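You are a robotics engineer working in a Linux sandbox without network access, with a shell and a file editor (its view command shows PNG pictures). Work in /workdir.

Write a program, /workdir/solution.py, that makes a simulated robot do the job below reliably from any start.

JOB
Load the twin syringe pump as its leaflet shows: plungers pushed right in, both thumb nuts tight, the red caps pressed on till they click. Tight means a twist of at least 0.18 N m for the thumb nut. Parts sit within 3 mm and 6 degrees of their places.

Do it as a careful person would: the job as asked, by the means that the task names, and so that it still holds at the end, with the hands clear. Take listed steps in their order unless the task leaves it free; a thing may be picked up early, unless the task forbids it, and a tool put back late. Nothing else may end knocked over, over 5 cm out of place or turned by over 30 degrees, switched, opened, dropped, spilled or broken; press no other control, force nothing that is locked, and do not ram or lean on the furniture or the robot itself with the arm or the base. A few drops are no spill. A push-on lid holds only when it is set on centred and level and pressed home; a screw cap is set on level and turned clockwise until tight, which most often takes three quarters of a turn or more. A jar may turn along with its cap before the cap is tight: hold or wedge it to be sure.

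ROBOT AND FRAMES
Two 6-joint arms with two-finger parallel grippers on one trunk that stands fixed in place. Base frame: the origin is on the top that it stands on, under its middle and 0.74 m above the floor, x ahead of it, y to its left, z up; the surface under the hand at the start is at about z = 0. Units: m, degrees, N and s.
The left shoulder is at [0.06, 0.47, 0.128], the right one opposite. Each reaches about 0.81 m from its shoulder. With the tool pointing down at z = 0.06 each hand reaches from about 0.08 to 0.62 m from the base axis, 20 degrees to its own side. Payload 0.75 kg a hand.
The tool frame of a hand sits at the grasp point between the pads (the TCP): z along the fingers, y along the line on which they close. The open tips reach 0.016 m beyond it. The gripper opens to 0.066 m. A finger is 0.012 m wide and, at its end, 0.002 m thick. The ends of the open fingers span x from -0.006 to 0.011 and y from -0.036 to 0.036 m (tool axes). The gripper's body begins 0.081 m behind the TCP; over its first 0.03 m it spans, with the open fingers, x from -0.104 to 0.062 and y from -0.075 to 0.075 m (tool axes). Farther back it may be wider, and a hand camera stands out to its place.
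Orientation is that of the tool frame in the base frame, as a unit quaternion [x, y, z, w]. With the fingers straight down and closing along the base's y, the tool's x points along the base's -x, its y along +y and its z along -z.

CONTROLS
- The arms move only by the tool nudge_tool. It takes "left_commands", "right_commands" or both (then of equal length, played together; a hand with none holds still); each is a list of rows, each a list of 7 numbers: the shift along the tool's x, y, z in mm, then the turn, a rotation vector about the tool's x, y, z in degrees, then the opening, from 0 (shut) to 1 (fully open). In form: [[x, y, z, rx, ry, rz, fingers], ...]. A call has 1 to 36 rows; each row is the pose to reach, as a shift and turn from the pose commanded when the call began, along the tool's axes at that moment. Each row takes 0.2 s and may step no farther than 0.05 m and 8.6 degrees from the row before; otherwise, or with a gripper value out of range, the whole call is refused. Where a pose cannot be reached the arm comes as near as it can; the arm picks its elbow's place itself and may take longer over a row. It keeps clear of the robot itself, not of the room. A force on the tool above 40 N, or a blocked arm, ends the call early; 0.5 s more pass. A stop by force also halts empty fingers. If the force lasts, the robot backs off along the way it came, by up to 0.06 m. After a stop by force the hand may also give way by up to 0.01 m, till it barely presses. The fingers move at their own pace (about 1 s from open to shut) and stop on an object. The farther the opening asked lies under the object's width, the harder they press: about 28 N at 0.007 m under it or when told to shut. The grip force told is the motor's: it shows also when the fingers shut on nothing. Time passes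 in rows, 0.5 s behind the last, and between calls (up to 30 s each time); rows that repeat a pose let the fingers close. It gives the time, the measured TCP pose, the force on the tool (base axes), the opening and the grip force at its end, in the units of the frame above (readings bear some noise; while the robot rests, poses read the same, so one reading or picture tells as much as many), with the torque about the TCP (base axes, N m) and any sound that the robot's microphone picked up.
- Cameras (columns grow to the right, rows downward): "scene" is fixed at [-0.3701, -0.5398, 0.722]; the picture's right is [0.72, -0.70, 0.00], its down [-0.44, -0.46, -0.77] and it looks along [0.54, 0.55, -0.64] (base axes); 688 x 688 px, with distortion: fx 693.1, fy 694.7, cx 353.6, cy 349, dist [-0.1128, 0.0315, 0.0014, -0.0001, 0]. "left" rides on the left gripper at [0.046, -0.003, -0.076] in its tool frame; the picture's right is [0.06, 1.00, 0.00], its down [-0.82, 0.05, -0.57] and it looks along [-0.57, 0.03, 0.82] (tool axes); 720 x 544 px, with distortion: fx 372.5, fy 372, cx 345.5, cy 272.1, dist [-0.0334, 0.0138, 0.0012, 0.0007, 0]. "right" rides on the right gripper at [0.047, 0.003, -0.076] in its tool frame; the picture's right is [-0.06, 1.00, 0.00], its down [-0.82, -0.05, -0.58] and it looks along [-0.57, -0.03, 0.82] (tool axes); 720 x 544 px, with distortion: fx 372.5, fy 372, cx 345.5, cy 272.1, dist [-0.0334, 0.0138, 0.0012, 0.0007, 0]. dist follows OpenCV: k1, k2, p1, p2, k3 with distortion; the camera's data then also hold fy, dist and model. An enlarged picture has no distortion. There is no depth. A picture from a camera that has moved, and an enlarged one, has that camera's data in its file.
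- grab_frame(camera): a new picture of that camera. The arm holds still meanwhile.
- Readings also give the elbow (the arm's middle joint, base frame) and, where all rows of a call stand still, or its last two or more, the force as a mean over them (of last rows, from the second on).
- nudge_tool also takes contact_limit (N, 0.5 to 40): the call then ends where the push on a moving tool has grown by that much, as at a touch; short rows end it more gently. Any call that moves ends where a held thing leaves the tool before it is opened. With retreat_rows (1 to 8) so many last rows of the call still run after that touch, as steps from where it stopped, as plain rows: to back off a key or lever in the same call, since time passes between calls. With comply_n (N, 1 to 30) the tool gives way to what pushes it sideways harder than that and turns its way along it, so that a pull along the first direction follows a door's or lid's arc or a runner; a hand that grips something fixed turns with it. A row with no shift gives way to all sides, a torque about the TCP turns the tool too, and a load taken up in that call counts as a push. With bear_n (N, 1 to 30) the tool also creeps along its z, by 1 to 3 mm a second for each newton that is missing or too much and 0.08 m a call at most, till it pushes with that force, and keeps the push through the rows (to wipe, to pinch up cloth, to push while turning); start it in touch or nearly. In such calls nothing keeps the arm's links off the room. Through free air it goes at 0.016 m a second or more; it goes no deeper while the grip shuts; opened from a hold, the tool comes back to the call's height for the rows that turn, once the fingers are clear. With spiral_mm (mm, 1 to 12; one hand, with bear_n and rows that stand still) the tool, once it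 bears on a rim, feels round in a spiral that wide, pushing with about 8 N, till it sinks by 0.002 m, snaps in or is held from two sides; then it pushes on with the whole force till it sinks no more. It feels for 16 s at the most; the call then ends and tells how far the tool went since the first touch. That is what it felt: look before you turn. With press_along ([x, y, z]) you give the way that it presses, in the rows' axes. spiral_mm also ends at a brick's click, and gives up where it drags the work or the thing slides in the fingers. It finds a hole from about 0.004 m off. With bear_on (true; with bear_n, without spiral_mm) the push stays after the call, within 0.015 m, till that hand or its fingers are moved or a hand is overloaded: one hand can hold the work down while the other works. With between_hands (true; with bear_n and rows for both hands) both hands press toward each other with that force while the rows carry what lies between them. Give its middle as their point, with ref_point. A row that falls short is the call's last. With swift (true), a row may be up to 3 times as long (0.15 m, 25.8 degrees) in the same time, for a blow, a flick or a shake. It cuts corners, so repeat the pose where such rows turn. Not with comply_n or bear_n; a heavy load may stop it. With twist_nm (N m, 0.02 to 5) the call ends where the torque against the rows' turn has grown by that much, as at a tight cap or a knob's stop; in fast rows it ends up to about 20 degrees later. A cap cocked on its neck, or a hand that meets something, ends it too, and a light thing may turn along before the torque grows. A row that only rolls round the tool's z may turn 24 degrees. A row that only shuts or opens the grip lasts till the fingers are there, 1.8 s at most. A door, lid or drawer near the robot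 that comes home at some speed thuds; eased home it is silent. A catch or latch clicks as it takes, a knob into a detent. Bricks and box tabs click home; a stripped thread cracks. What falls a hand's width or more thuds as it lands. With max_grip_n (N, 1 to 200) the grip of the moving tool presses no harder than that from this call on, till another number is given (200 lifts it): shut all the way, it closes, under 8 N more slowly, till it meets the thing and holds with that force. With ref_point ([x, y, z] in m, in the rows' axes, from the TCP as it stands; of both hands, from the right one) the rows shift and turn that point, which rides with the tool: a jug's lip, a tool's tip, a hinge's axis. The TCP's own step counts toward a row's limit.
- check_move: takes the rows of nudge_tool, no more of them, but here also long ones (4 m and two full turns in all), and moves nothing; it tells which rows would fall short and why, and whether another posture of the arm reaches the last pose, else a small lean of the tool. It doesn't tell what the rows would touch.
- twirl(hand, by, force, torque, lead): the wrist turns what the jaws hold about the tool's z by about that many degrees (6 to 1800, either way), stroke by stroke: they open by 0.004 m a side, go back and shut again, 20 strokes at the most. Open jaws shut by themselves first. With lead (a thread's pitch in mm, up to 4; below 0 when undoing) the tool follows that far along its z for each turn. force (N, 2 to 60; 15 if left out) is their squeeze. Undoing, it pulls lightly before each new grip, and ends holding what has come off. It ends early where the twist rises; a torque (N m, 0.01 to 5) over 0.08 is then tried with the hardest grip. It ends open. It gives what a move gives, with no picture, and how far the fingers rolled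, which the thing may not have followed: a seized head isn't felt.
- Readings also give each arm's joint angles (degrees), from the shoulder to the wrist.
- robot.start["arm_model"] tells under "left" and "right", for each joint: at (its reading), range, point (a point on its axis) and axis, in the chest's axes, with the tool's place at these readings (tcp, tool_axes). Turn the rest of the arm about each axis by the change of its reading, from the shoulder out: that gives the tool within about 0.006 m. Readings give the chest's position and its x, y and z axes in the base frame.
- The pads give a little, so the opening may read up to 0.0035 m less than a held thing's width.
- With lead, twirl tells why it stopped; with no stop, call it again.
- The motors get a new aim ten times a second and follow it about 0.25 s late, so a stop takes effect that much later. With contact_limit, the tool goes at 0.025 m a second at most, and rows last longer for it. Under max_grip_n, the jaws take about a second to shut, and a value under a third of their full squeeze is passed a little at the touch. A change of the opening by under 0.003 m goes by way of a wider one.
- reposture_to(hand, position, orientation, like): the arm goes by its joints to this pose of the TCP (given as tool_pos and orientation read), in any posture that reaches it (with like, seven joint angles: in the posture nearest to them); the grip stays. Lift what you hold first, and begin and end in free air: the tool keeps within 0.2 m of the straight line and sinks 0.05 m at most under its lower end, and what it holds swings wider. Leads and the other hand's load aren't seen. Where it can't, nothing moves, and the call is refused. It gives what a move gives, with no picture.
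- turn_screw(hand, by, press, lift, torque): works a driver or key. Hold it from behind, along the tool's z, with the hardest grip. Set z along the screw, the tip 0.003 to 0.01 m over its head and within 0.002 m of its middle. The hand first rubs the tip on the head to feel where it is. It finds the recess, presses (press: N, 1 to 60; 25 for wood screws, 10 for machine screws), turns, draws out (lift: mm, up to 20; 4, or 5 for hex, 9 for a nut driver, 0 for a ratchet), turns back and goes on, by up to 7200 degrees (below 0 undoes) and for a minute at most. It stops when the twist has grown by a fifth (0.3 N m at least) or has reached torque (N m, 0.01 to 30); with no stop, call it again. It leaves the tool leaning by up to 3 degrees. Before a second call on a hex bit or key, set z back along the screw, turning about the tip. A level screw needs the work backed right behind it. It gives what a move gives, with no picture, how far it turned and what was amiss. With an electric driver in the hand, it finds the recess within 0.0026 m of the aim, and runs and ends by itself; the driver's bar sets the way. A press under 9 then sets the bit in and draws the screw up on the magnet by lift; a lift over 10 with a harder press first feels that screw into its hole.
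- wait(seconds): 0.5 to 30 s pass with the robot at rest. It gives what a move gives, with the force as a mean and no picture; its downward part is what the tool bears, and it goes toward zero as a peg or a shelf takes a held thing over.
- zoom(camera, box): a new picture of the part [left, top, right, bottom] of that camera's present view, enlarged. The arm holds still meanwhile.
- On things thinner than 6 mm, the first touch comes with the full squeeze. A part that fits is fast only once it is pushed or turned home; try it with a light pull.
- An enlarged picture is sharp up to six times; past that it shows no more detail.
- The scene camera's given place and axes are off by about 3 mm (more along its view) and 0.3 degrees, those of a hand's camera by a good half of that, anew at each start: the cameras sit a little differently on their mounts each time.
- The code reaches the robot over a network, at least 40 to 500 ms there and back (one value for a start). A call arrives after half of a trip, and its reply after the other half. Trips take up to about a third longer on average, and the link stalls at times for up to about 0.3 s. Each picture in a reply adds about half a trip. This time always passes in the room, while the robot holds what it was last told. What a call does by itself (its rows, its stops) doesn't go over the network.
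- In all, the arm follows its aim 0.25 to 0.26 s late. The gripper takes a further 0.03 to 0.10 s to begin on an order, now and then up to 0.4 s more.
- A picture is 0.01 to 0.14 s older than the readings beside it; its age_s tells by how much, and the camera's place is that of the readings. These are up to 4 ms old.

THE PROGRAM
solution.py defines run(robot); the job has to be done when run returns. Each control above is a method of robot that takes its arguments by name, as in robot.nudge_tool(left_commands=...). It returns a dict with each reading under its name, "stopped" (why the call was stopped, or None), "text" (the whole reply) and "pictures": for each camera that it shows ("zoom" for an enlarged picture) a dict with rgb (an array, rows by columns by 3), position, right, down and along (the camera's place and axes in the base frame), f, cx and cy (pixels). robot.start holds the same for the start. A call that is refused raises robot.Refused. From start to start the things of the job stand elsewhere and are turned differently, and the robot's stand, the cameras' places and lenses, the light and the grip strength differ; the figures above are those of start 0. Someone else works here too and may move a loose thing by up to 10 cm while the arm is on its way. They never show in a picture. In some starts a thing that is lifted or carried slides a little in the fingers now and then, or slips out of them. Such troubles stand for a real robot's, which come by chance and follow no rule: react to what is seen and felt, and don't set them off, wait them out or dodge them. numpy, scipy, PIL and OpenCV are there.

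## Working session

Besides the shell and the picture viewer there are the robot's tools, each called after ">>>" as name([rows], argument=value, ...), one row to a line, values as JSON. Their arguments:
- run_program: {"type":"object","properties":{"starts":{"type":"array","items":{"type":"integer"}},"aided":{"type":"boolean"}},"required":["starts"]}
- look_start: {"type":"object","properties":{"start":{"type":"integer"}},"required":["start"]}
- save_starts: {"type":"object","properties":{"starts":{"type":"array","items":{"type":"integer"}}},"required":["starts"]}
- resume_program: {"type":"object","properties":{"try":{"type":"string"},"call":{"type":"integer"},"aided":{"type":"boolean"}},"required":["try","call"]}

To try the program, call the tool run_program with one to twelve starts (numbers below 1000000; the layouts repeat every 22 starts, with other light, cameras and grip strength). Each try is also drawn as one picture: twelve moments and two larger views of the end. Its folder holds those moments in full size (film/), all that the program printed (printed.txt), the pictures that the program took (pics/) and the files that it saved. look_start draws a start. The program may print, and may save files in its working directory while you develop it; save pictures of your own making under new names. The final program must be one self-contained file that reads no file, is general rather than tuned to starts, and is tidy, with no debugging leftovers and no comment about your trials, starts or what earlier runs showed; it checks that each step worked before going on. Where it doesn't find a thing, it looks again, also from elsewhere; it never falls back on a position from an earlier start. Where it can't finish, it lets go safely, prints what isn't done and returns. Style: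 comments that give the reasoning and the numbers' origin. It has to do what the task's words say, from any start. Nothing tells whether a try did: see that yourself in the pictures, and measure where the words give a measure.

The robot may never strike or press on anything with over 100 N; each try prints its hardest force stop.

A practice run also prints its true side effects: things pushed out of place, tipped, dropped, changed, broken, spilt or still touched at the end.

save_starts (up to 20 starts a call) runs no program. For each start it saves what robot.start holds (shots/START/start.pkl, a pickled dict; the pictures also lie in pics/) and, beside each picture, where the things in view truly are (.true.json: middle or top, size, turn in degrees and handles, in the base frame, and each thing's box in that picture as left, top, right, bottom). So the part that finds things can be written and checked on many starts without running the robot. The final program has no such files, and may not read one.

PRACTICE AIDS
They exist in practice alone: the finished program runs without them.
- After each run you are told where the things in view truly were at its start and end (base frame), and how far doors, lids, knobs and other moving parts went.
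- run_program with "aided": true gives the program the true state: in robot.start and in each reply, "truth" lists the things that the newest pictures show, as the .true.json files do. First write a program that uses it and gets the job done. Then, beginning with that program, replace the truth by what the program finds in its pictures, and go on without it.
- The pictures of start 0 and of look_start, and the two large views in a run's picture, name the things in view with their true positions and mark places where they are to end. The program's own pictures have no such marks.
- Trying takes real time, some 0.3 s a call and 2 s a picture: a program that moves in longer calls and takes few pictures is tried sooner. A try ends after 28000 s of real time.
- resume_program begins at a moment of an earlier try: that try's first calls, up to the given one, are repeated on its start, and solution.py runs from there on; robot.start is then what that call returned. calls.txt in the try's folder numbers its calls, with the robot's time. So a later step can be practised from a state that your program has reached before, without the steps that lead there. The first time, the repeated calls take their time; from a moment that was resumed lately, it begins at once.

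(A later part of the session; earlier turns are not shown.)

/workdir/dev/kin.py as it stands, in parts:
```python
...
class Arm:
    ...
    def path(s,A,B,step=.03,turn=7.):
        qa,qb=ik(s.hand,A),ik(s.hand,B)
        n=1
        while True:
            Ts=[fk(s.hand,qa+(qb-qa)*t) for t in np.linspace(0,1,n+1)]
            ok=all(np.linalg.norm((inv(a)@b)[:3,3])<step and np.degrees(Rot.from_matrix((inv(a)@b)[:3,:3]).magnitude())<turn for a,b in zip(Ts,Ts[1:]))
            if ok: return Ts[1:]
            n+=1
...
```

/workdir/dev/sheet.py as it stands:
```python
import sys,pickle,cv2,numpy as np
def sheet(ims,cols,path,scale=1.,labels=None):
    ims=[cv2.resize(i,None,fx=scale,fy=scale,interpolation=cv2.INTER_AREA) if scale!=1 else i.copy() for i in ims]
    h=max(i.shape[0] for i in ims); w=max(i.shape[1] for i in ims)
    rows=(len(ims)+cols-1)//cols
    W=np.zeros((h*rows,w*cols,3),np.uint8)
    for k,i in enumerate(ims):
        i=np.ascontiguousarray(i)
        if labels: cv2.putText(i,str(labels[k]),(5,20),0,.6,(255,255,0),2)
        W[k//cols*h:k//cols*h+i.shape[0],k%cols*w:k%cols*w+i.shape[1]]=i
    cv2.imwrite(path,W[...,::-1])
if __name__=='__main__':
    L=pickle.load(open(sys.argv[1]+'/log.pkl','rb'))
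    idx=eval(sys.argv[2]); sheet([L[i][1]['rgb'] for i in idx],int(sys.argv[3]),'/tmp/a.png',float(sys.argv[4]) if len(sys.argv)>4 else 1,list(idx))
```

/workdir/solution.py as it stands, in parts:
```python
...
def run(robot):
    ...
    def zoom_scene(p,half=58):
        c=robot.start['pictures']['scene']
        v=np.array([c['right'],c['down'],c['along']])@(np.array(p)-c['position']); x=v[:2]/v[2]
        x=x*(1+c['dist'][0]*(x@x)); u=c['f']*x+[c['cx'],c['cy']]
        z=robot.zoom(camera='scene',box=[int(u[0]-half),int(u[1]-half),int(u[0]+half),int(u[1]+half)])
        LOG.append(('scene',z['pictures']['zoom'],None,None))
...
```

View /tmp/a.png

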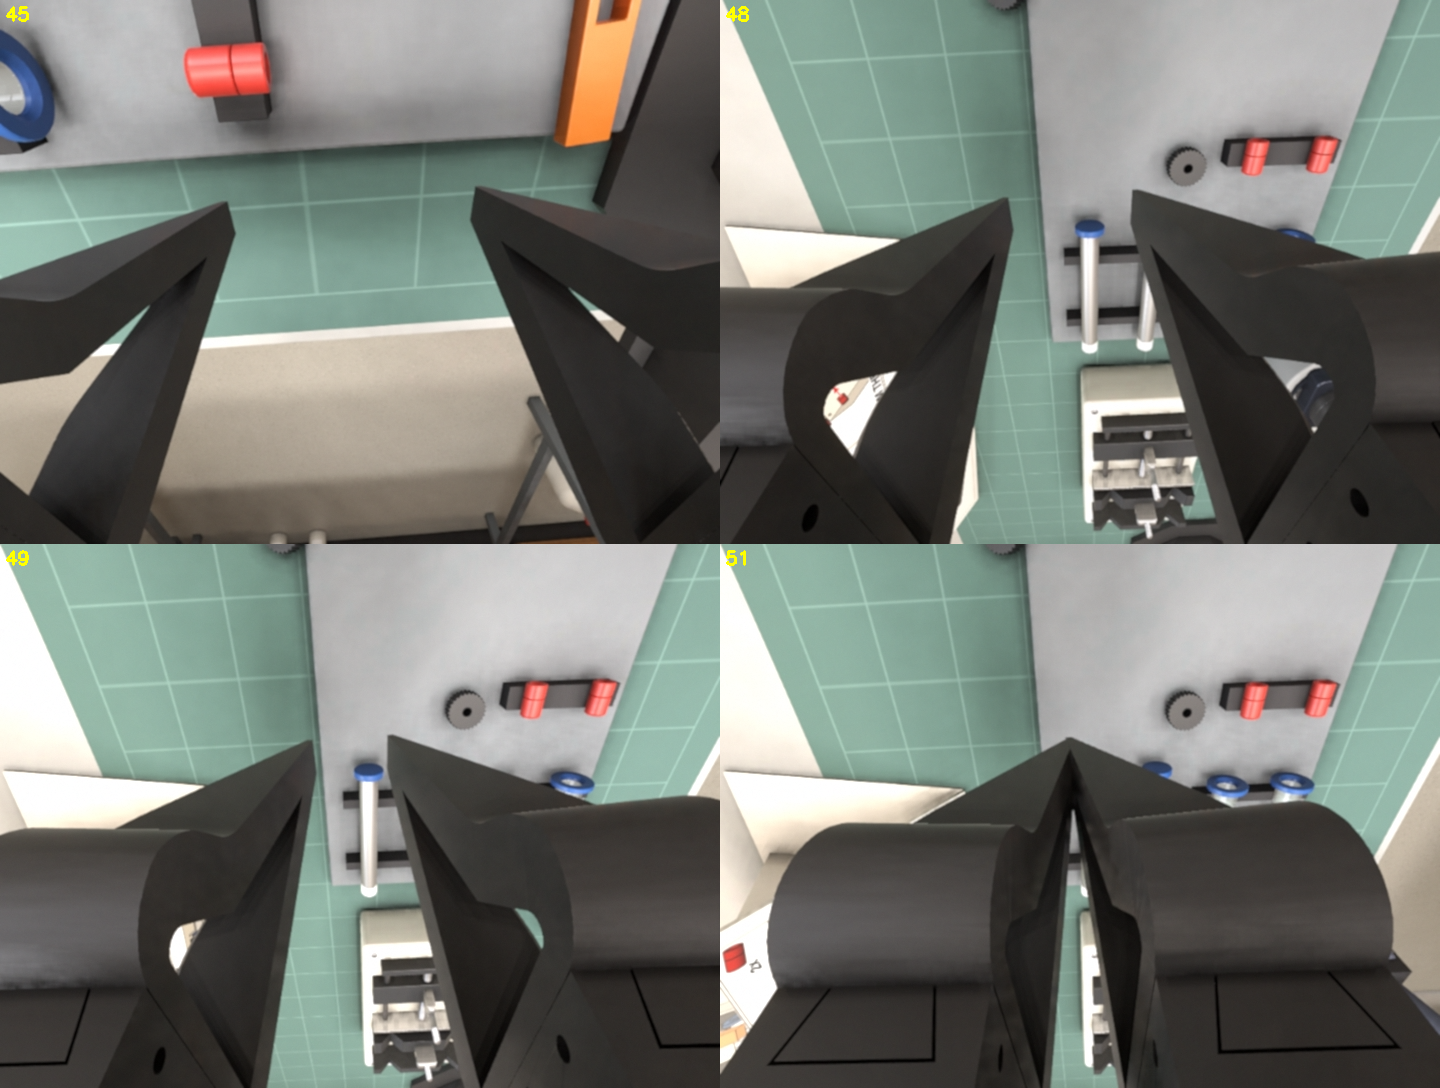

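```bash
mkdir -p /workdir/src; cd /workdir; cat > src/10_geometry.py <<'EOF'
import itertools

import cv2
import numpy as np
from scipy.spatial.transform import Rotation

MM = 0.001
X, Y, Z = np.eye(3)


# ----------------------------------------------------------------------------------------------
# Poses are 4 x 4 matrices. A twist is (shift in m, rotation vector in rad) in a pose's own axes.
# ----------------------------------------------------------------------------------------------

def rot(axis, degrees):
    return cv2.Rodrigues(np.radians(degrees) * np.asarray(axis, float))[0]


def frame(R=np.eye(3), p=(0, 0, 0)):
    T = np.eye(4)
    T[:3, :3], T[:3, 3] = R, p
    return T


def shift(p):
    return frame(p=p)


def inv(T):
    return frame(T[:3, :3].T, -T[:3, :3].T @ T[:3, 3])


def apply(T, points):
    return np.asarray(points) @ T[:3, :3].T + T[:3, 3]


def from_twist(t):
    return frame(cv2.Rodrigues(np.array(t[3:], float))[0], t[:3])


def to_twist(T):
    return np.r_[T[:3, 3], Rotation.from_matrix(T[:3, :3]).as_rotvec()]


def skew(v):
    return np.array([[0, -v[2], v[1]], [v[2], 0, -v[0]], [-v[1], v[0], 0]])


def adjoint(T):
    """Carries a twist from the axes of T to the axes that T is given in."""
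    R = T[:3, :3]
    return np.block([[R, skew(T[:3, 3]) @ R], [np.zeros((3, 3)), R]])


def apart(A, B):
    """Distance (m) and angle (degrees) between two poses."""
    t = to_twist(inv(A) @ B)
    return np.linalg.norm(t[:3]), np.degrees(np.linalg.norm(t[3:]))


def unit(v):
    return np.asarray(v) / (np.linalg.norm(v, axis=-1, keepdims=True) + 1e-12)


def angle(a, b):
    return np.degrees(np.arccos(np.clip(unit(a) @ unit(b), -1, 1)))


def turn_onto(a, b):
    """The smallest rotation that takes direction a to direction b."""
    return rot(unit(np.cross(a, b)), angle(a, b))


def heading(v):
    return np.degrees(np.arctan2(v[1], v[0]))


def spread(mm, degrees):
    """Covariance of a twist from standard deviations (one number, or one an axis)."""
    return np.diag(np.r_[np.ones(3) * mm * MM, np.radians(np.ones(3) * degrees)] ** 2)


class Solid:
    """A convex piece of a model, lofted through rings (mm) with equally many corners."""

    def __init__(self, paint, *rings):
        self.paint = paint
        self.corners = np.concatenate(rings) * MM
        n, layers = len(rings[0]), len(rings)
        faces = [list(range(n)), list(range(n * (layers - 1), n * layers))]
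        for k, i in itertools.product(range(layers - 1), range(n)):
            j = (i + 1) % n
            faces.append([k * n + i, k * n + j, k * n + n + j, k * n + n + i])
        self.middle = self.corners.mean(0)
        normals, offsets, sides = [], [], {}
        for f, face in enumerate(faces):
            p = self.corners[face]
            normal = unit(np.cross(p - p[0], np.roll(p, -1, 0) - p[0]).sum(0) * 1e6)
            normal *= np.sign(normal @ (p.mean(0) - self.middle))
            normals.append(normal)
            offsets.append(normal @ p.mean(0))
            for edge in zip(face, face[1:] + face[:1]):
                sides.setdefault(tuple(sorted(edge)), []).append(f)
        self.normals, self.offsets = np.array(normals), np.array(offsets)
        self.edges, self.sides = np.array(list(sides)), np.array(list(sides.values()))
        # Faces that meet at under 35 degrees stand for a smooth surface: no line shows there.
        a, b = self.normals[self.sides.T]
        self.sharp = (a * b).sum(1) < np.cos(np.radians(35))

    def pierce(self, origin, rays):
        """How far along each ray the solid begins (inf for a miss), and at which face."""
        slope = rays @ self.normals.T
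        slope[np.abs(slope) < 1e-12] = 1e-12
        reach = (self.offsets - self.normals @ origin) / slope
        entering = np.where(slope < 0, reach, -np.inf)
        first, last = entering.max(1), np.where(slope > 0, reach, np.inf).min(1)
        return np.where((first < last) & (first > 0), first, np.inf), entering.argmax(1)

    def distance(self, points):
        """Distance from the solid (a lower bound near its edges); negative inside."""
        return (points @ self.normals.T - self.offsets).max(-1)


def rectangle(x0, x1, y0, y1, z):
    return np.array([[x0, y0, z], [x1, y0, z], [x1, y1, z], [x0, y1, z]], float)


def box(paint, x0, x1, y0, y1, z0, z1):
    return Solid(paint, rectangle(x0, x1, y0, y1, z0), rectangle(x0, x1, y0, y1, z1))


def turned(paint, profile, axis='y', at=(0, 0), sides=32):
    """A body of revolution; profile lists (place along the axis, radius)."""
    a = np.arange(sides) * 2 * np.pi / sides
    order = [0, 2, 1] if axis == 'y' else [0, 1, 2]
    return Solid(paint, *[np.c_[at[0] + r * np.cos(a), at[1] + r * np.sin(a), np.full(sides, h)]
                          [:, order] for h, r in profile])
EOF
cat > src/30_vision.py <<'EOF'
# ----------------------------------------------------------------------------------------------
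# Vision: the models' edges are projected into a picture and pulled onto the edges found there.
# ----------------------------------------------------------------------------------------------

# Brightness and two colour differences. Shading changes brightness most, so colour counts more.
CHANNELS = np.array([[.33, .33, .33], [1.5, -1.5, 0], [-.75, -.75, 1.5]], np.float32)
COLOURS = np.array([CHANNELS @ (rgb or (0, 0, 0)) for rgb in PAINTS.values()])
PLAIN = np.array([rgb is not None for rgb in PAINTS.values()])
PAINT_INDEX = {paint: i for i, paint in enumerate(PAINTS)}


class Picture:
    """An enlarged picture: these have no distortion, so a pinhole camera describes them."""

    def __init__(self, shot):
        self.rgb = np.asarray(shot['rgb'])
        self.f, self.centre = float(shot['f']), np.array([shot['cx'], shot['cy']], float)
        axes = np.array([shot['right'], shot['down'], shot['along']], float).T
        self.given = frame(Rotation.from_matrix(axes).as_matrix(), shot['position'])
        self.size = np.array(self.rgb.shape[1::-1])
        # Scaled so that the picture's bright parts are about as bright as the paints' table has it.
        exposure = 0.75 / max(np.percentile(self.rgb[::8, ::8], 90), 40)
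        self.channels = self.rgb.astype(np.float32) @ CHANNELS.T * np.float32(exposure)
        self.hidden = np.zeros(self.rgb.shape[:2], np.uint8)

    def project(self, points):
        return points[..., :2] / np.maximum(points[..., 2:], 1e-3) * self.f + self.centre

    def rays(self, pixels):
        return np.c_[(pixels - self.centre) / self.f, np.ones(len(pixels))]

    def silhouette(self, solids, pose):
        mask = np.zeros(self.rgb.shape[:2], np.uint8)
        for solid in solids:
            points = apply(pose, solid.corners)
            if points[:, 2].min() > 0.002:
                hull = cv2.convexHull(np.clip(self.project(points), -3e4, 3e4).astype(np.int32))
                cv2.fillConvexPoly(mask, hull, 1)
        return mask

    def hide(self, solids, pose, margin):
        grown = cv2.dilate(self.silhouette(solids, pose), np.ones((2 * margin + 1,) * 2, np.uint8))
        self.hidden |= grown

    def shows(self, pixels, margin=4):
        inside = np.all((pixels > margin) & (pixels < self.size - 1 - margin), -1)
        u = np.clip(pixels, 0, self.size - 1).astype(int)
        return inside & (self.hidden[u[..., 1], u[..., 0]] == 0)

    def slopes(self, blur):
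        """Steps of the channels along columns and rows, on a grid half the blur (px) wide."""
        cell = blur / 2
        small = cv2.resize(self.channels, None, fx=1 / cell, fy=1 / cell,
                           interpolation=cv2.INTER_AREA)
        small = cv2.GaussianBlur(small, (0, 0), 1.2)
        steps = np.dstack([cv2.Sobel(small, cv2.CV_32F, 1, 0), cv2.Sobel(small, cv2.CV_32F, 0, 1)])
        hidden = cv2.resize(self.hidden, small.shape[1::-1], interpolation=cv2.INTER_NEAREST)
        steps[cv2.dilate(hidden, np.ones((3, 3), np.uint8)) > 0] = 0
        steps[[0, -1]] = steps[:, [0, -1]] = 0
        return steps / 2, cell


def cast(picture, placed, pixels):
    """Depth, paint and surface normal of what the models put at these pixels."""
    depth = np.full(len(pixels), np.inf)
    paint, normal = np.full(len(pixels), PAINT_INDEX['mat']), np.zeros((len(pixels), 3))
    rays = picture.rays(pixels)
    for solids, pose in placed:
        R, origin = pose[:3, :3], inv(pose)[:3, 3]
        for solid in solids:
            outline = picture.project(apply(pose, solid.corners))
            near = np.flatnonzero(np.all((pixels >= outline.min(0)) & (pixels <= outline.max(0)), 1))
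            if len(near):
                reach, face = solid.pierce(origin, rays[near] @ R)
                nearer = reach < depth[near]
                hit = near[nearer]
                depth[hit], paint[hit] = reach[nearer], PAINT_INDEX[solid.paint]
                normal[hit] = solid.normals[face[nearer]] @ R.T
    return depth, paint, normal


def edge_points(picture, solids, pose, gap, reach):
    """Points about gap px apart on a model's outlines and creases, with their directions."""
    eye = inv(pose)[:3, 3]
    ends = []
    for solid in solids:
        facing = (solid.normals @ eye > solid.offsets)[solid.sides].sum(1)
        ends.append(solid.corners[solid.edges[(facing == 1) | (facing == 2) & solid.sharp]])
    ends = np.concatenate(ends)
    ends = ends[apply(pose, ends)[:, :, 2].min(1) > 0.01]
    a, b = picture.project(apply(pose, ends)).transpose(1, 0, 2)
    length = np.linalg.norm(b - a, axis=1)
    run = np.r_[0, np.cumsum(np.minimum(length, 2000))]
    marks = np.arange(gap / 2, run[-1], gap)
    edge = np.searchsorted(run, marks) - 1
    along = ends[edge, 1] - ends[edge, 0]
    points = ends[edge, 0] + along * ((marks - run[edge]) / np.diff(run)[edge])[:, None]
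    pixels = picture.project(apply(pose, points))
    keep = np.all((pixels > -reach) & (pixels < picture.size + reach), 1)
    return points[keep], unit(b - a)[edge[keep]] @ [[0, 1], [-1, 0]]


class Edges:
    """Visible edge points of the chosen models, each with the change of colour expected across."""

    def __init__(self, picture, placed, chosen, gap=7.0, reach=0):
        found = [edge_points(picture, *placed[i], gap, reach) for i in chosen]
        body = np.concatenate([np.full(len(p), i) for i, (p, _) in zip(chosen, found)])
        points, across = (np.concatenate(a) for a in zip(*found))
        seen = np.concatenate([apply(placed[i][1], p) for i, (p, _) in zip(chosen, found)])
        u = picture.project(seen)
        depth, paint, normal = cast(picture, placed, np.r_[u, u - 2 * across, u + 2 * across])
        _, before, after = paint.reshape(3, -1)
        bend = (normal[len(u):2 * len(u)] * normal[2 * len(u):]).sum(1)
        change = COLOURS[after] - COLOURS[before]
        signed = PLAIN[before] & PLAIN[after] & (np.linalg.norm(change, axis=1) > 0.12)
        keep = (depth[:len(u)] > seen[:, 2] - 0.4 * MM) & ((before != after) | (bend < 0.85))
        if not reach:
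            keep &= picture.shows(u)
        self.body, self.points, self.across = body[keep], points[keep], across[keep]
        self.change, self.signed = unit(change[keep]), signed[keep]
        # Creases and shiny steel may show or not, as the light has it: they count less.
        self.weight = np.where(self.signed, 1.0, 0.3)

    def peaks(self, picture, pixels, reach):
        """The three clearest edges across each point: their offsets (px) and strengths (0 to 1)."""
        steps = np.arange(-reach - 2, reach + 3)
        along = self.across @ [[0, 1], [-1, 0]]
        profile = 0
        for side in (-1.5, 0, 1.5):
            u = (pixels + side * along)[:, None] + steps[:, None] * self.across[:, None]
            profile = profile + cv2.remap(picture.channels, u.astype(np.float32), None,
                                          cv2.INTER_LINEAR, borderMode=cv2.BORDER_REPLICATE) / 3
        step = profile[:, 2:] - profile[:, :-2]
        step = np.where(self.signed[:, None], np.einsum('nkc,nc->nk', step, self.change),
                        np.linalg.norm(step * [1, .5, .5], axis=2))
        a, b, c = step[:, :-2], step[:, 1:-1], step[:, 2:]
        offset = steps[2:-2] + 0.5 * (a - c) / np.minimum(a - 2 * b + c, -1e-9)
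        height = np.where((b > a) & (b >= c) & (b > 0), b, 0)
        best = np.argsort(-height, 1)[:, :3]
        offset, height = (np.take_along_axis(v, best, 1) for v in (offset, height))
        # 0.04 is a step a few times the grain; a weak peak beside a strong one is its echo.
        strength = height ** 2 / (height ** 2 + 0.04 ** 2) * np.sqrt(height / (height[:, :1] + 1e-9))
        return np.where(height > 0, offset, 0), strength


class Fit:
    """The poses of a camera and of the things it sees, each held by what was known before.

    `things` lists (solids, pose, covariance or None if fixed, held): a held thing's pose is in the
    camera's frame, any other's in the world. The unknowns are the twists that correct the poses.
    """

    def __init__(self, picture, camera, doubt, things):
        self.picture, self.start, self.things = picture, camera, things
        free = [i for i, thing in enumerate(things) if thing[2] is not None]
        self.slot = {i: slice(6 * k + 6, 6 * k + 12) for k, i in enumerate(free)}
        self.x = np.zeros(6 + 6 * len(free))
        self.prior = np.zeros((len(self.x),) * 2)
        self.prior[:6, :6] = doubt
        for i, slot in self.slot.items():
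            self.prior[slot, slot] = things[i][2]
        self.prior += np.eye(len(self.x)) * 1e-14
        self.stiffness = np.linalg.inv(self.prior)
        self.covariance = self.prior
        self.support, self.count = np.zeros(len(things)), np.zeros(len(things))

    def camera(self):
        return self.start @ from_twist(self.x[:6])

    def pose(self, i):
        pose = self.things[i][1]
        return pose @ from_twist(self.x[self.slot[i]]) if i in self.slot else pose

    def placed(self):
        view = inv(self.camera())
        return [(solids, self.pose(i) if held else view @ self.pose(i))
                for i, (solids, _, _, held) in enumerate(self.things)]

    def linearise(self, edges):
        """The edge points' pixels, and how these move with the unknowns."""
        seen = np.zeros((len(edges.body), 3))
        moves = np.zeros((len(seen), 3, len(self.x)))

        def carried(p):
            return np.concatenate([np.broadcast_to(np.eye(3), (len(p), 3, 3)),
                                   np.cross(np.eye(3), p[:, None]).transpose(0, 2, 1)], 2)
        for i, (_, pose) in enumerate(self.placed()):
            mine = edges.body == i
            if mine.any():
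                seen[mine] = apply(pose, edges.points[mine])
                if not self.things[i][3]:
                    moves[mine, :, :6] = -carried(seen[mine])
                if i in self.slot:
                    moves[mine, :, self.slot[i]] = pose[:3, :3] @ carried(edges.points[mine])
        depth = np.maximum(seen[:, 2], 1e-3)[:, None, None]
        flow = (moves[:, :2] - seen[:, :2, None] / depth * moves[:, 2:]) * self.picture.f / depth
        return self.picture.project(seen), flow

    def search(self, chosen, guesses=3):
        """Values of the unknowns that put the edges on like edges, tried from blurred to sharp."""
        rng = np.random.default_rng(0)
        edges = Edges(self.picture, self.placed(), chosen, 6.0, reach=80)
        if len(edges.body) < 8:
            return [self.x]
        pixels, flow = self.linearise(edges)
        # Small things get as many points as large ones, up to half of their own.
        share = edges.weight / np.sqrt(np.bincount(edges.body)[edges.body])
        pick = rng.choice(len(share), min(len(share), 260), False, share / share.sum())
        pixels, flow, across = pixels[pick], flow[pick], edges.across[pick]
        signed, weight = edges.signed[pick], edges.weight[pick]
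        change = np.where(signed[:, None], edges.change[pick], X)
        wanted = np.c_[change * across[:, :1], change * across[:, 1:]].astype(np.float32)
        motion = np.einsum('nak,nal->kl', flow, flow) / len(pick)
        sway = np.sqrt(np.trace(motion @ self.covariance))
        blur = float(np.clip(sway / 3, 3, 14))
        kept, doubt = self.x[None], self.covariance * 1.5
        while True:
            noise = rng.standard_normal((len(kept), 2400 // len(kept), len(self.x)))
            noise[:, 0] = 0
            tries = (kept[:, None] + noise @ np.linalg.cholesky(doubt).T).reshape(-1, len(self.x))
            slopes, cell = self.picture.slopes(blur)
            u = (pixels + ((tries - self.x) @ flow.reshape(-1, len(self.x)).T)
                 .reshape(len(tries), -1, 2) + 0.5) / cell
            u = np.clip(u, 0, np.array(slopes.shape[1::-1]) - 1).astype(int)
            step = np.einsum('hnc,nc->hn', slopes[u[..., 1], u[..., 0]], wanted)
            step = np.where(signed, step, np.abs(step))
            score = (step / (np.abs(step) + 0.15)) @ weight / weight.sum()
            score -= 0.002 * ((tries @ self.stiffness) * tries).sum(1)
            last = blur <= 3
            tries, kept = tries[np.argsort(-score)[:300]], []
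            while len(tries) and len(kept) < (guesses if last else 12):
                kept.append(tries[0])
                away = tries - tries[0]
                tries = tries[((away @ motion) * away).sum(1) > (2.0 * blur if last else blur) ** 2]
            if last:
                return kept
            kept = np.array(kept)
            doubt = np.linalg.inv(np.linalg.inv(self.covariance) + motion / (0.6 * blur) ** 2)
            blur = max(blur / 2, 3)

    def refine(self, chosen, reaches=(12, 6, 4)):
        """Robust least squares on the distances across the edges; gives the share of them met."""
        self.support[chosen] = self.count[chosen] = 0
        for reach in reaches:
            edges = Edges(self.picture, self.placed(), chosen)
            if len(edges.body) < 8:
                return 0.0
            pixels, flow = self.linearise(edges)
            slope = np.einsum('nak,na->nk', flow, edges.across)
            offsets, strength = edges.peaks(self.picture, pixels, reach)
            rows, step = np.arange(len(pixels)), np.zeros(len(self.x))
            for width in np.geomspace(reach / 2, max(reach / 6, 0.9), 6):
                misses = offsets - (slope @ step)[:, None]
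                belief = strength * np.exp(-0.5 * (misses / width) ** 2)
                best = belief.argmax(1)
                # Neighbouring points share their errors, so each counts as if 1.5 px off.
                weight = belief[rows, best] * edges.weight / 1.5 ** 2
                normal = slope.T @ (slope * weight[:, None]) + self.stiffness
                step = np.linalg.solve(normal, slope.T @ (weight * offsets[rows, best])
                                       - self.stiffness @ self.x)
            self.x = self.x + step
        self.covariance = np.linalg.inv(normal)
        misses = offsets - (slope @ step)[:, None]
        met = (strength * np.exp(-0.5 * (misses / 1.5) ** 2)).max(1) * edges.weight
        for i in chosen:
            self.count[i] = edges.weight[edges.body == i].sum()
            self.support[i] = met[edges.body == i].sum() / max(self.count[i], 1e-9)
        return met.sum() / (edges.weight.sum() + 10)

    def solve(self, chosen, good=0.6):
        """Search, then refine the likeliest guesses till one is good; keeps the best."""
        results = []
        for guess in self.search(chosen):
            self.x = guess
            results.append((self.refine(chosen), self.x, self.covariance,
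                            self.support.copy(), self.count.copy()))
            if results[-1][0] > good:
                break
        score, self.x, self.covariance, self.support, self.count = max(results, key=lambda r: r[0])
        return score
EOF
cat > dev/models_dev.py <<'EOF'
PAINTS = {'mat': (.33, .46, .40), 'board': (.5, .5, .5), 'dark': (.17, .17, .17), 'white': (.82, .8, .73),
          'steel': None, 'hole': None, 'blue': (.17, .26, .5), 'red': (.72, .17, .14), 'orange': (.88, .46, .18),
          'green': (.2, .48, .29), 'glass': (.58,.6,.58), 'bright': (.75,.75,.75), 'black': (.04,.04,.04)}
P=dict(
 pump=dict(hx=62.5,hy=125,hz=45,r=5,rt=3,
  t0=63,t1=73,sx=54,vx=35,vz=62,sz=74,vo=12,vi=12,w0=-3,w1=20,wc=0.5,wz=66,
  px=54,p0=-12,p1=-8,pz=65,pc=1.5,pcz=60,cx=54,c0=-83,c1=-53,cz=60,ex=46,e0=-109,e1=-102,ez=60,
  y1=11,a1=9,b1=4,h1=88,k1=92,y2=-67,a2=4,b2=9,h2=78,k2=82,sr=3,s1=106,s2=106,rx=39,rz=52,rr=2.5,ch=1.5),
 barrel=dict(fr=15,ft=4,gr=9.5,g1=83,br=9.5,b1=87,nr=5,n1=92,tr=2,t1=99,hr=8),
 plunger=dict(dr=11,dt=4,rr=6.5,r1=115,pr=7,p1=124,p2=125,pc=6),
 cap=dict(r=6.5,l=22,c=.7,hr=4),
 nut=dict(r=12.8,h=14,hr=3),
 bar=dict(hx=48,hy=8,h=9,sx=10.5,sy=4.7),
 yoke=dict(hx=52,y0=-15,y1=15,y2=23,y3=29,h=35,hr=30,sx=4.7,sy=10.5,lx=44,mx=26),
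 board=dict(hx=110,hy=160,h=10,a0=-102,a1=-8,b0=3,b1=97,y0=62,y1=68,y2=117,y3=123,hb=19,hp=22,c0=-90,c1=-25,d0=-27,d1=-13,hc=22.5,y4=62,y5=68,y6=117,y7=123),
 finger=dict(tx=6,tt=2,tz=16,a=10,b=10,c=30,y=0))
def rounded(hx,hy,r,z):
    a=np.radians([0,30,60,90]); out=[]
    for k,(sx,sy) in enumerate([(1,1),(-1,1),(-1,-1),(1,-1)]):
        out+= [[sx*(hx-r)+r*np.cos(t+k*np.pi/2),sy*(hy-r)+r*np.sin(t+k*np.pi/2),z] for t in a]
    return np.array(out)
def m_pump(hx,hy,hz,r,rt,t0,t1,sx,vx,vz,sz,vo,vi,w0,w1,wc,wz,px,p0,p1,pz,pc,pcz,cx,c0,c1,cz,ex,e0,e1,ez,y1,a1,b1,h1,k1,y2,a2,b2,h2,k2,sr,s1,s2,rx,rz,rr,ch):
    S=[Solid('white',rounded(hx,hy,r,0),*[rounded(hx-rt*(1-np.cos(t)),hy-rt*(1-np.cos(t)),r-rt*(1-np.cos(t)),hz-rt+rt*np.sin(t)) for t in np.radians([0,30,60,90])])]
    for ya,yb in ((t0,t1),(w0,w1)):
        S.append(box('dark',-sx,sx,ya,yb,hz,vz))
        for lo,hi in (((-vx,vx),(-vx+vi,vx-vi)),((vx,sx),(vx+vo,sx)),((-sx,-vx),(-sx,-vx-vo))):
            S.append(Solid('dark',rectangle(*lo,ya,yb,vz),rectangle(*hi,ya+(wc if ya==w0 else 0),yb,sz)))
    S.append(Solid('steel',rectangle(-px,px,p0,p1,hz),rectangle(-px,px,p0,p1,pcz),rectangle(-px,px,p0,p1-pc,pz)))
    S+=[box('dark',-cx,cx,c0,c1,hz,cz),box('dark',-ex,ex,e0,e1,hz,ez)]
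    for y,a,b,z,h,k,s in ((y1,a1,b1,sz,h1,k1,s1),(y2,a2,b2,cz,h2,k2,s2)):
        S.append(Solid('steel',rectangle(-a,a,y-b,y+b,z),rectangle(-a,a,y-b,y+b,h),rectangle(-a+ch,a-ch,y-b+ch,y+b-ch,k)))
        S.append(turned('steel',[(k,sr),(s-1,sr),(s,sr-1)],'z',(0,y),16))
    for x,q in ((-rx,rr),(rx,rr),(0,4)):
        S.append(turned('steel',[(e1,q),(p0,q)],'y',(x,rz),16))
    return S
def m_barrel(fr,ft,gr,g1,br,b1,nr,n1,tr,t1,hr):
    return [turned('blue',[(0,fr),(ft,fr)]),turned('glass',[(ft,gr),(g1,gr)]),turned('blue',[(g1,br),(b1,br)]),turned('blue',[(b1,nr),(n1,nr)]),turned('steel',[(n1,tr),(t1,tr)],sides=16),turned('hole',[(-.02,hr),(0,hr)])]
def m_plunger(dr,dt,rr,r1,pr,p1,p2,pc):
    return [turned('blue',[(0,dr),(dt,dr)]),turned('bright',[(dt,rr),(r1,rr)]),turned('white',[(r1,pr),(p1,pr),(p2,pc)])]
def m_cap(r,l,c,hr):
    return [turned('red',[(0,r-c),(c,r),(l-c,r),(l,r-c)]),turned('hole',[(-.02,hr),(0,hr)])]
def m_nut(r,h,hr):
    return [turned('dark',[(0,r),(h,r)],'z'),turned('black',[(-.02,hr),(h+.02,hr)],'z',sides=16)]
def m_bar(hx,hy,h,sx,sy):
    return [box('orange',-hx,hx,-hy,hy,0,h),box('hole',-sx,sx,-sy,sy,-.02,h+.02)]
def m_yoke(hx,y0,y1,y2,y3,h,hr,sx,sy,lx,mx):
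    return [box('green',-hx,hx,y0,y1,0,h),box('green',-hx,hx,y1,y3,hr,h),box('green',-hx,-lx,y2,y3,0,hr),box('green',lx,hx,y2,y3,0,hr),box('green',-mx,mx,y2,y3,0,hr),box('black',-sx,sx,-sy,sy,-.02,h+.02)]
def m_board(hx,hy,h,a0,a1,b0,b1,y0,y1,y2,y3,hb,hp,c0,c1,d0,d1,hc,y4,y5,y6,y7):
    return [box('board',-hx,hx,-hy,hy,0,h),box('dark',a0,a1,y0,y1,h,hb),box('dark',a0,a1,y2,y3,h,hb),box('dark',b0,b1,y4,y5,h,hp),box('dark',b0,b1,y6,y7,h,hp),box('dark',c0,c1,d0,d1,h,hc)]
def m_finger(tx,tt,tz,a,b,c,y):
    return [Solid('dark',rectangle(-tx,tx,y,y+tt,tz),rectangle(-a,b,y,y+c,-40))]
def model(n,p=None): return globals()['m_'+n](**(p or P[n]))
def finger_solids(opening):
    h=opening*500; p=P['finger']; out=[]
    for s in (1,-1):
        f=lambda R: R*[1,s,1]
        out.append(Solid('dark',f(rectangle(-p['tx'],p['tx'],h+p['y'],h+p['y']+p['tt'],p['tz'])),f(rectangle(-p['a'],p['b'],h+p['y'],h+p['y']+p['c'],-40))))
        out.append(Solid('dark',f(rectangle(-10,22,h,h+34,-38)),f(rectangle(-30,25,h,h+34,-64))))
    return out
EOF
cat > dev/lib0.py <<'EOF'
import pickle,sys,time
sys.path.insert(0,'/workdir/dev')
for f in ('src/10_geometry.py','dev/models_dev.py','src/30_vision.py'): exec(compile(open('/workdir/'+f).read(),f,'exec'))
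from sheet import sheet
import kin
np.set_printoptions(precision=2,suppress=True,linewidth=160)
def undist(shot):
    if 'dist' not in shot: return shot
    K=np.array([[shot['f'],0,shot['cx']],[0,shot['fy'],shot['cy']],[0,0,1]]); K2=K.copy(); K2[1,1]=shot['f']
    return dict({k:v for k,v in shot.items() if k!='dist'},rgb=cv2.undistort(shot['rgb'],K,np.array(shot['dist']),None,K2))
def draw(fit,chosen=None,gap=3):
    pic=fit.picture; im=pic.rgb.copy(); im[pic.hidden>0]=im[pic.hidden>0]//2+np.uint8([40,0,40])
    e=Edges(pic,fit.placed(),chosen or list(range(len(fit.things))),gap); u,_=fit.linearise(e)
    for p,s in zip(u,e.signed): cv2.circle(im,tuple(np.round(p).astype(int)),0,(255,0,255) if s else (0,255,255),1)
    return im
EOF
cat > /tmp/t.py <<'EOF'
exec(open('/workdir/dev/lib0.py').read())
L=pickle.load(open('runs/004_start8/log.pkl','rb'))
M={n:model(n) for n in P}
ims=[]
for i in (1,7,8,13,24,51):
    cam,shot,r,cmd=L[i]; pic=Picture(undist(shot))
    if cam!='scene':
        T=kin.pose(r,cam); pic.hide(finger_solids(r[cam+'_opening']),inv(pic.given)@T,4)
    fit=Fit(pic,pic.given,spread(3,.3) if cam=='scene' else spread(5,3),[(M['pump'],shift([.18,.12,0]),None,False)])
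    t=time.time(); s=fit.solve([0]); print(i,s,time.time()-t,fit.x[:3]*1000,np.degrees(fit.x[3:]))
    ims.append(draw(fit))
sheet(ims,3,'/tmp/a.png')
EOF
python3 /tmp/t.py
```

```text
1 0.6608176850739758 0.5437798500061035 [ 3.04  3.61 -3.11] [ 0.03 -0.17  0.19]
7 0.7233249676891627 0.418612003326416 [3.91 1.32 4.44] [2.58 0.18 4.04]
8 0.6930499272274124 0.4253206253051758 [3.22 1.36 3.82] [2.6  0.23 4.14]
13 0.5984348229910945 0.6048545837402344 [-6.15 -5.65  9.45] [-3.74  0.24  3.6 ]
24 0.6368214161071105 0.4711487293243408 [-10.68 -12.08  -1.42] [ 0.77  1.99 -0.57]
51 0.0 0.3511815071105957 [0. 0. 0.] [0. 0. 0.]
```

View /tmp/a.png

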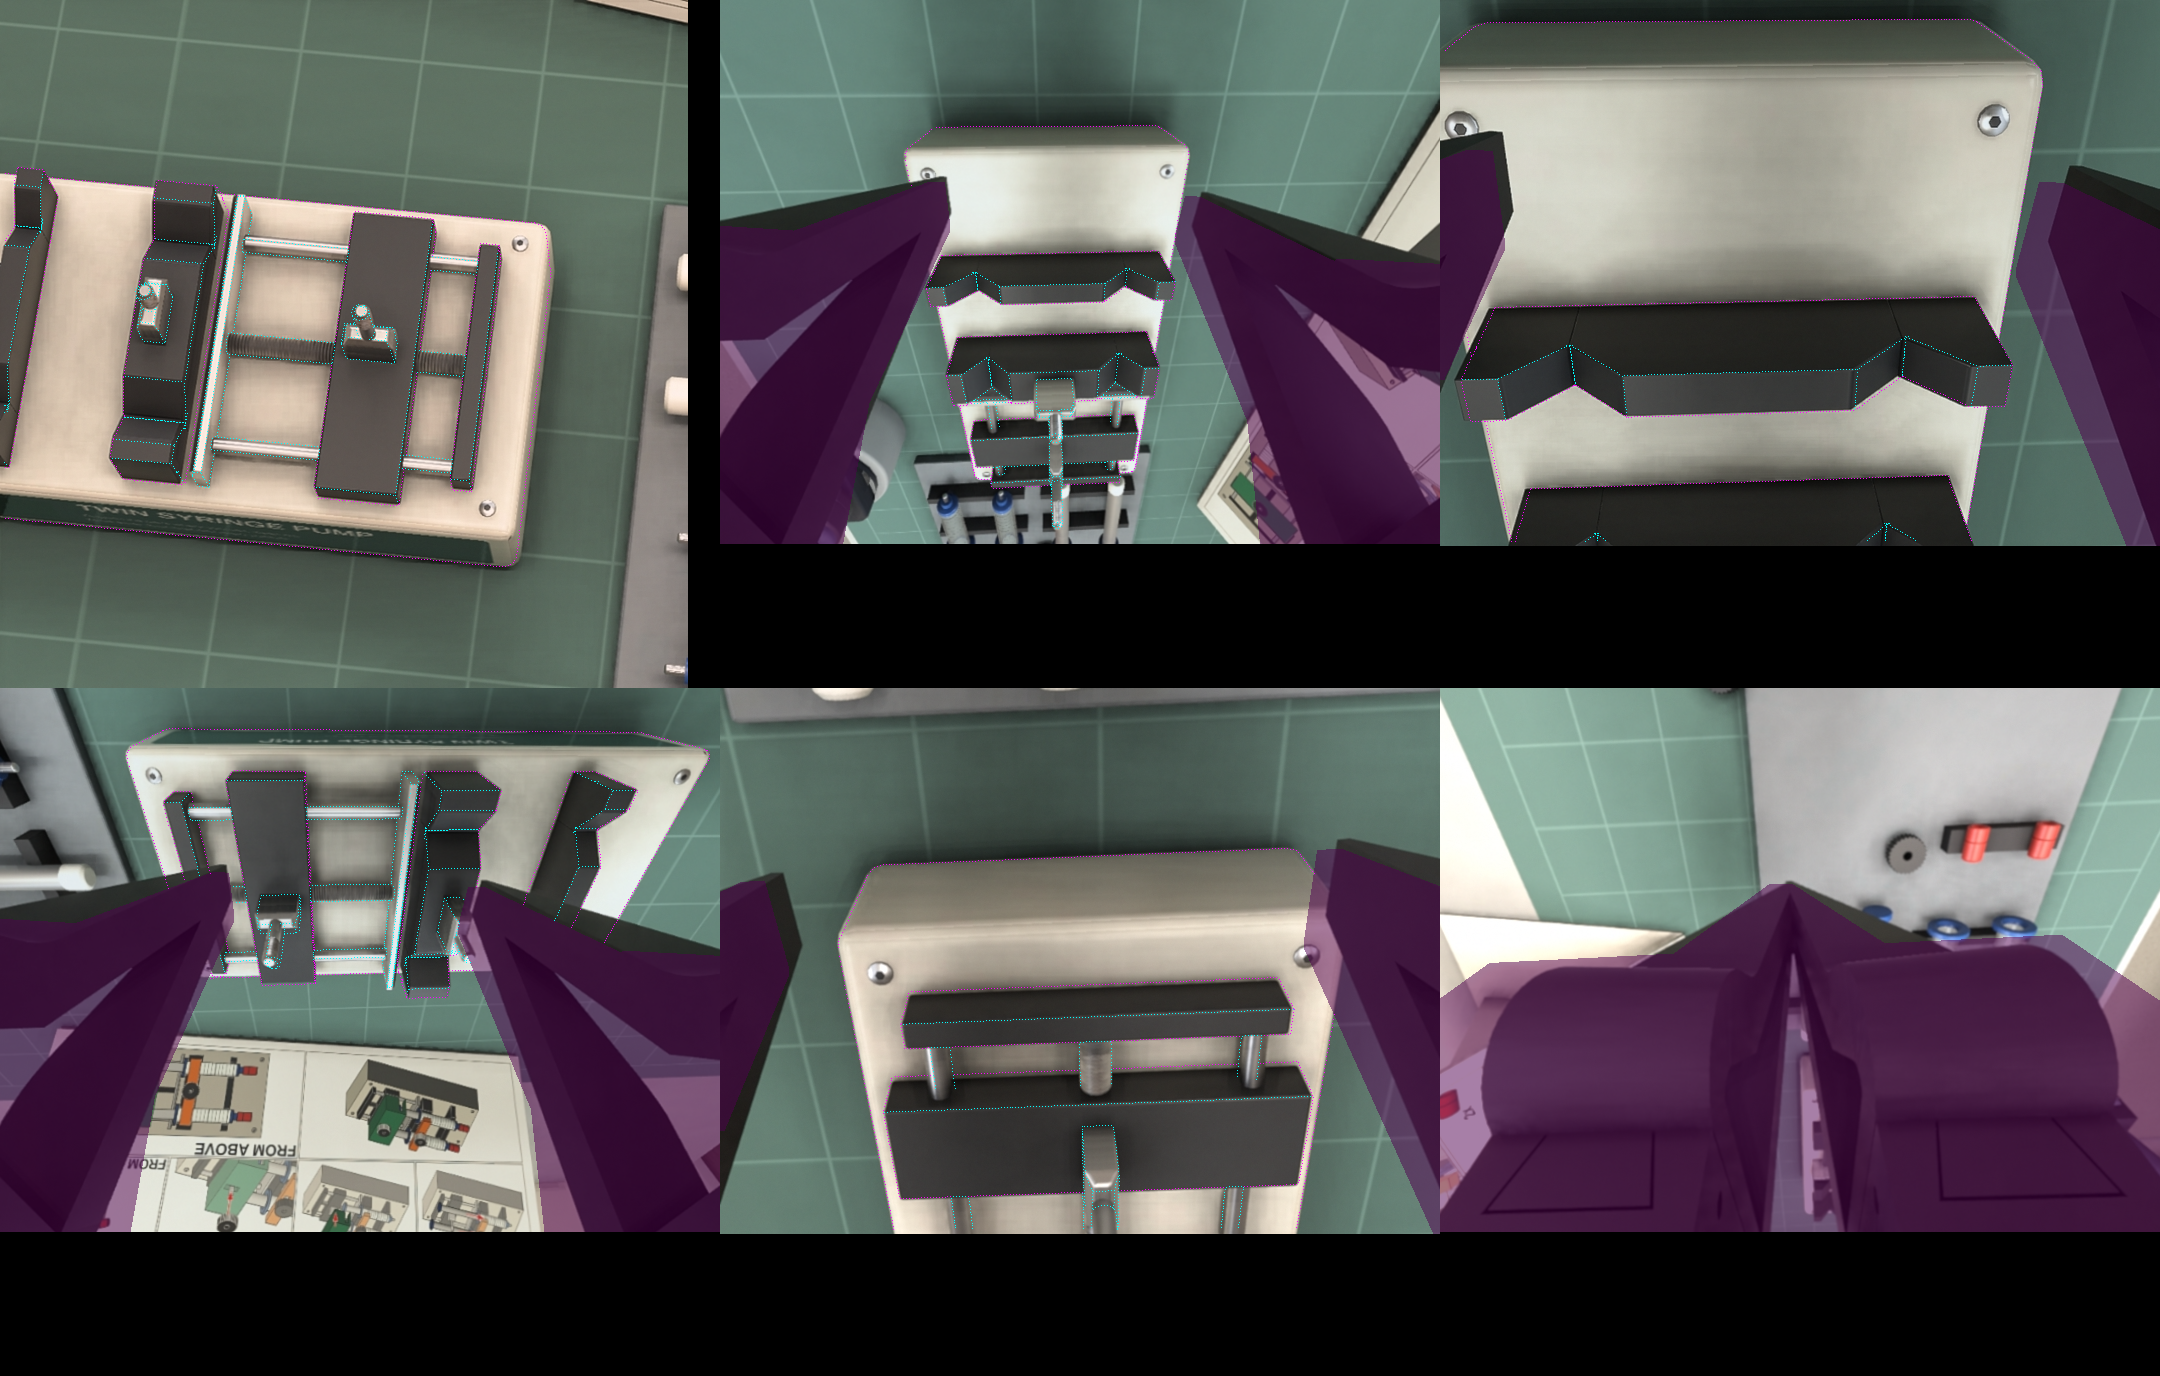

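```bash
cd /workdir; cat > dev/ba.py <<'EOF'
exec(open('/workdir/dev/lib0.py').read())
import json
def derivs(name):
    base=model(name); V=np.concatenate([s.corners for s in base]); off=np.cumsum([0]+[len(s.corners) for s in base])
    E=np.concatenate([s.edges+o for s,o in zip(base,off)])
    D=[]
    for k in P[name]:
        D.append((np.concatenate([s.corners for s in model(name,dict(P[name],**{k:P[name][k]+.01}))])-V)/.01)
    return base,V,E,np.array(D)
def dpoint(der,pts):
    _,V,E,D=der; a=V[E[:,0]]; d=V[E[:,1]]-a
    t=np.clip(np.einsum('nec,ec->ne',pts[:,None]-a,d)/((d*d).sum(1)+1e-18),0,1)
    e=np.linalg.norm(a+t[...,None]*d-pts[:,None],axis=2).argmin(1); t=t[np.arange(len(e)),e]
    return (D[:,E[e,0]]*(1-t)[:,None]+D[:,E[e,1]]*t[:,None]).transpose(1,2,0)
def ba(fits,names,fixed,reach,width,sig=1.):
    der={n:derivs(n) for n in P}
    off=dict(zip(names,np.cumsum([0]+[len(P[n]) for n in names]))); N=sum(len(P[n]) for n in names)
    H=np.zeros((N,N)); g=np.zeros(N); sc=[]
    for fit,kinds,chosen in fits:
        fit.things=[(der[k][0],)+t[1:] for k,t in zip(kinds,fit.things)]
        sc.append(fit.refine(chosen,(reach,)))
        if sc[-1]<.3: continue
        pic=fit.picture; placed=fit.placed(); e=Edges(pic,placed,chosen,5.); u,flow=fit.linearise(e)
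        A=np.einsum('nak,na->nk',flow,e.across); B=np.zeros((len(u),N))
        for i in chosen:
            m=e.body==i; k=kinds[i]
            if k in names and m.any():
                dp=placed[i][1][:3,:3]@dpoint(der[k],e.points[m]); s=apply(placed[i][1],e.points[m]); z=s[:,2,None,None]
                B[m,off[k]:off[k]+len(P[k])]=np.einsum('nak,na->nk',(dp[:,:2]-s[:,:2,None]/z*dp[:,2:])*pic.f/z,e.across[m])
        o,st=e.peaks(pic,u,reach); b=st*np.exp(-.5*(o/width)**2); j=b.argmax(1); r=o[np.arange(len(j)),j]; w=b.max(1)*e.weight/2.25
        Haa=A.T@(A*w[:,None])+fit.stiffness; Hab=A.T@(B*w[:,None]); ga=A.T@(w*r)-fit.stiffness@fit.x
        K=np.linalg.solve(Haa,Hab); H+=B.T@(B*w[:,None])-Hab.T@K; g+=B.T@(w*r)-K.T@ga
    keys=[(n,k) for n in names for k in P[n]]
    H+=np.diag([1e8 if f'{n}.{k}' in fixed else 1/sig**2 for n,k in keys])
    d=np.linalg.solve(H,g); sd=np.sqrt(np.diag(np.linalg.inv(H)))
    for (n,k),x in zip(keys,d): P[n][k]=float(P[n][k]+x)
    print('score',np.mean(sc).round(3),'step',np.abs(d).max().round(2))
    return dict(zip(keys,sd))
def show(names,sd):
    for n in names: print(n,' '.join(f'{k}={v:.2f}'+(f'({sd[n,k]:.1f})' if sd[n,k]>.1 else '') for k,v in P[n].items()))
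import os
if os.path.exists('/workdir/dev/P.json'):
    for n,d in json.load(open('/workdir/dev/P.json')).items(): P[n].update({k:v for k,v in d.items() if k in P[n]})
def save(): json.dump(P,open('/workdir/dev/P.json','w'))
EOF
cat > /tmp/t.py <<'EOF'
exec(open('/workdir/dev/ba.py').read())
M={n:model(n) for n in P}
fits=[]
for s in (7,8):
  L=pickle.load(open(f'runs/004_start{s}/log.pkl','rb'))
  for i in [0,1]+list(range(5,29)):
    cam,shot,r,cmd=L[i]; pic=Picture(undist(shot))
    if cam!='scene':
        T=kin.pose(r,cam); pic.hide(finger_solids(r[cam+'_opening']),inv(pic.given)@T,int(pic.f/35))
    fit=Fit(pic,pic.given,spread(3,.3) if cam=='scene' else spread(6,3),[(M['pump'],shift([.18,.12,0]),None,False)])
    sc=fit.solve([0]); fits.append((fit,['pump'],[0]))
for reach,w in ((10,4),(8,3),(8,3),(6,2),(6,2),(4,1.3),(4,1.3),(4,1.3)):
    sd=ba(fits,['pump'],['pump.hx','pump.hy'],reach,w)
show(['pump'],sd); save()
for f,_,_ in fits: print(f.support.round(2),f.x[:3]*1000,np.degrees(f.x[3:]))
sheet([draw(fits[i][0]) for i in (26+11,26+13,26+15,26+23)],2,'/tmp/a.png')
EOF
time python3 /tmp/t.py
```

```text
score 0.63 step 1.41
score 0.715 step 1.79
score 0.745 step 1.46
score 0.757 step 0.31
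score 0.761 step 0.42
score 0.769 step 0.18
score 0.77 step 0.22
score 0.77 step 0.22
pump hx=62.50 hy=125.00 hz=45.49 r=4.57 rt=4.90 t0=64.12 t1=73.99 sx=53.99 vx=34.04 vz=61.61 sz=73.17 vo=11.82 vi=11.79 w0=-2.91 w1=21.96 wc=3.01 wz=66.00(1.0) px=54.07 p0=-10.92 p1=-6.12 pz=66.12 pc=1.87 pcz=56.03(0.5) cx=53.82 c0=-81.92 c1=-51.37 cz=58.78 ex=45.80 e0=-108.00 e1=-100.43 ez=58.65 y1=11.96 a1=10.13 b1=3.99 h1=88.57(0.3) k1=92.32(0.1) y2=-66.18 a2=3.94 b2=8.89 h2=76.73(0.3) k2=79.11(0.1) sr=2.92 s1=105.72(0.1) s2=105.55(0.1) rx=39.09 rz=51.91 rr=1.97 ch=1.56
[0.85] [0.79 3.92 4.32] [ 0.08  0.02 -0.16]
[0.86] [1.04 4.26 4.87] [ 0.1   0.   -0.17]
[0.83] [-1.46 -6.    6.18] [ 0.19  0.78 -3.52]
[0.84] [-1.55 -5.96  6.11] [ 0.21  0.77 -3.53]
[0.82] [-1.43 -6.36  6.01] [ 0.14  0.97 -3.73]
[0.85] [-1.44 -6.52  6.02] [ 0.12  0.93 -3.72]
[0.81] [-0.68 -6.75  6.26] [ 0.26  0.82 -3.63]
[0.85] [-0.88 -6.61  6.27] [ 0.33  0.84 -3.6 ]
[0.5] [-8.69 21.89  9.26] [ 8.96  4.97 -1.12]
[0.77] [ 1.17 -4.53  6.71] [ 1.58  2.26 -2.62]
[0.47] [ 2.54 18.53 15.17] [ 8.98  2.23 -2.47]
[0.64] [ 1.17 -4.24  7.36] [ 1.57  2.29 -2.47]
[0.82] [ 1.61 -4.63  7.82] [ 1.35  2.62 -2.62]
[0.86] [ 1.35 -4.41  7.35] [ 1.44  2.66 -2.63]
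[0.74] [ 2.43 -6.38  8.  ] [ 1.28  2.78 -2.2 ]
[0.71] [ 2.04 -6.47  7.87] [ 1.3   2.81 -2.24]
[0.83] [-2.79 -5.82  7.81] [-1.3   2.13 -2.65]
[0.77] [-3.19 -5.82  7.86] [-1.29  2.19 -2.64]
[0.78] [-3.3  -6.51  7.89] [-1.3   2.04 -2.59]
[0.65] [-3.14 -7.1   7.98] [-1.45  1.95 -2.62]
[0.85] [-6.37 -7.4   5.24] [ 2.9  -1.17  2.24]
[0.92] [-6.52 -7.96  5.34] [ 2.77 -1.16  2.26]
[0.84] [-6.97 -8.18  6.23] [ 2.86 -1.17  2.19]
[0.8] [-7.25 -8.69  6.03] [ 2.73 -1.11  2.22]
[0.82] [ -6.99 -10.23   4.81] [ 2.88 -1.15  2.18]
[0.82] [ -7.08 -10.2    4.92] [ 2.91 -1.16  2.18]
[0.81] [-0.13  3.05 -2.66] [-0.   -0.07  0.2 ]
[0.82] [ 0.28  3.11 -1.68] [-0.   -0.11  0.21]
[0.86] [ 3.51 -0.35  6.15] [2.19 0.63 3.75]
[0.87] [ 3.4  -0.55  6.15] [2.19 0.62 3.76]
[0.83] [ 4.22 -0.51  5.94] [2.34 0.14 4.1 ]
[0.9] [ 4.21 -0.62  5.85] [2.3  0.1  4.11]
[0.88] [ 2.5  -0.43  6.95] [1.92 0.61 4.  ]
[0.86] [ 2.35 -0.74  6.91] [1.87 0.61 4.02]
[0.53] [-2.78 19.26 15.42] [ 3.76 -0.46  3.74]
[0.78] [-1.86 -2.35  9.99] [-3.15 -0.49  3.37]
[0.73] [-2.11 -4.31  9.72] [-3.37 -0.49  3.22]
[0.73] [-2.42 -4.15  9.75] [-3.28 -0.42  3.2 ]
[0.82] [-2.27 -2.97 10.19] [-3.3  -1.18  3.42]
[0.83] [-2.2  -2.75 10.01] [-3.24 -1.21  3.4 ]
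[0.44] [ 4.09 -7.54 -8.72] [ 0.62 -3.24  2.44]
[0.76] [-3.15 -4.68  8.62] [-3.55 -1.51  2.75]
[0.82] [ 2.81 -4.12  4.2 ] [ 2.41 -3.78  0.92]
[0.76] [ 2.49 -3.87  3.98] [ 2.48 -3.73  0.95]
[0.82] [ 3.25 -3.09  5.02] [ 2.66 -3.49  0.79]
[0.77] [ 3.31 -2.96  4.82] [ 2.7  -3.57  0.77]
[0.84] [-9.9  -8.34 -0.87] [ 1.66  1.88 -0.56]
[0.9] [-10.25  -9.13  -0.65] [ 1.48  1.92 -0.53]
[0.83] [-10.59  -7.97  -0.56] [ 1.63  1.99 -0.67]
[0.79] [-10.74  -8.36  -0.64] [ 1.53  2.   -0.64]
[0.81] [-10.57  -8.61  -2.11] [ 1.63  1.79 -0.56]
[0.81] [-10.79  -8.62  -2.05] [ 1.66  1.8  -0.55]
real	2m19.396s
user	3m34.625s
sys	0m6.967s
```

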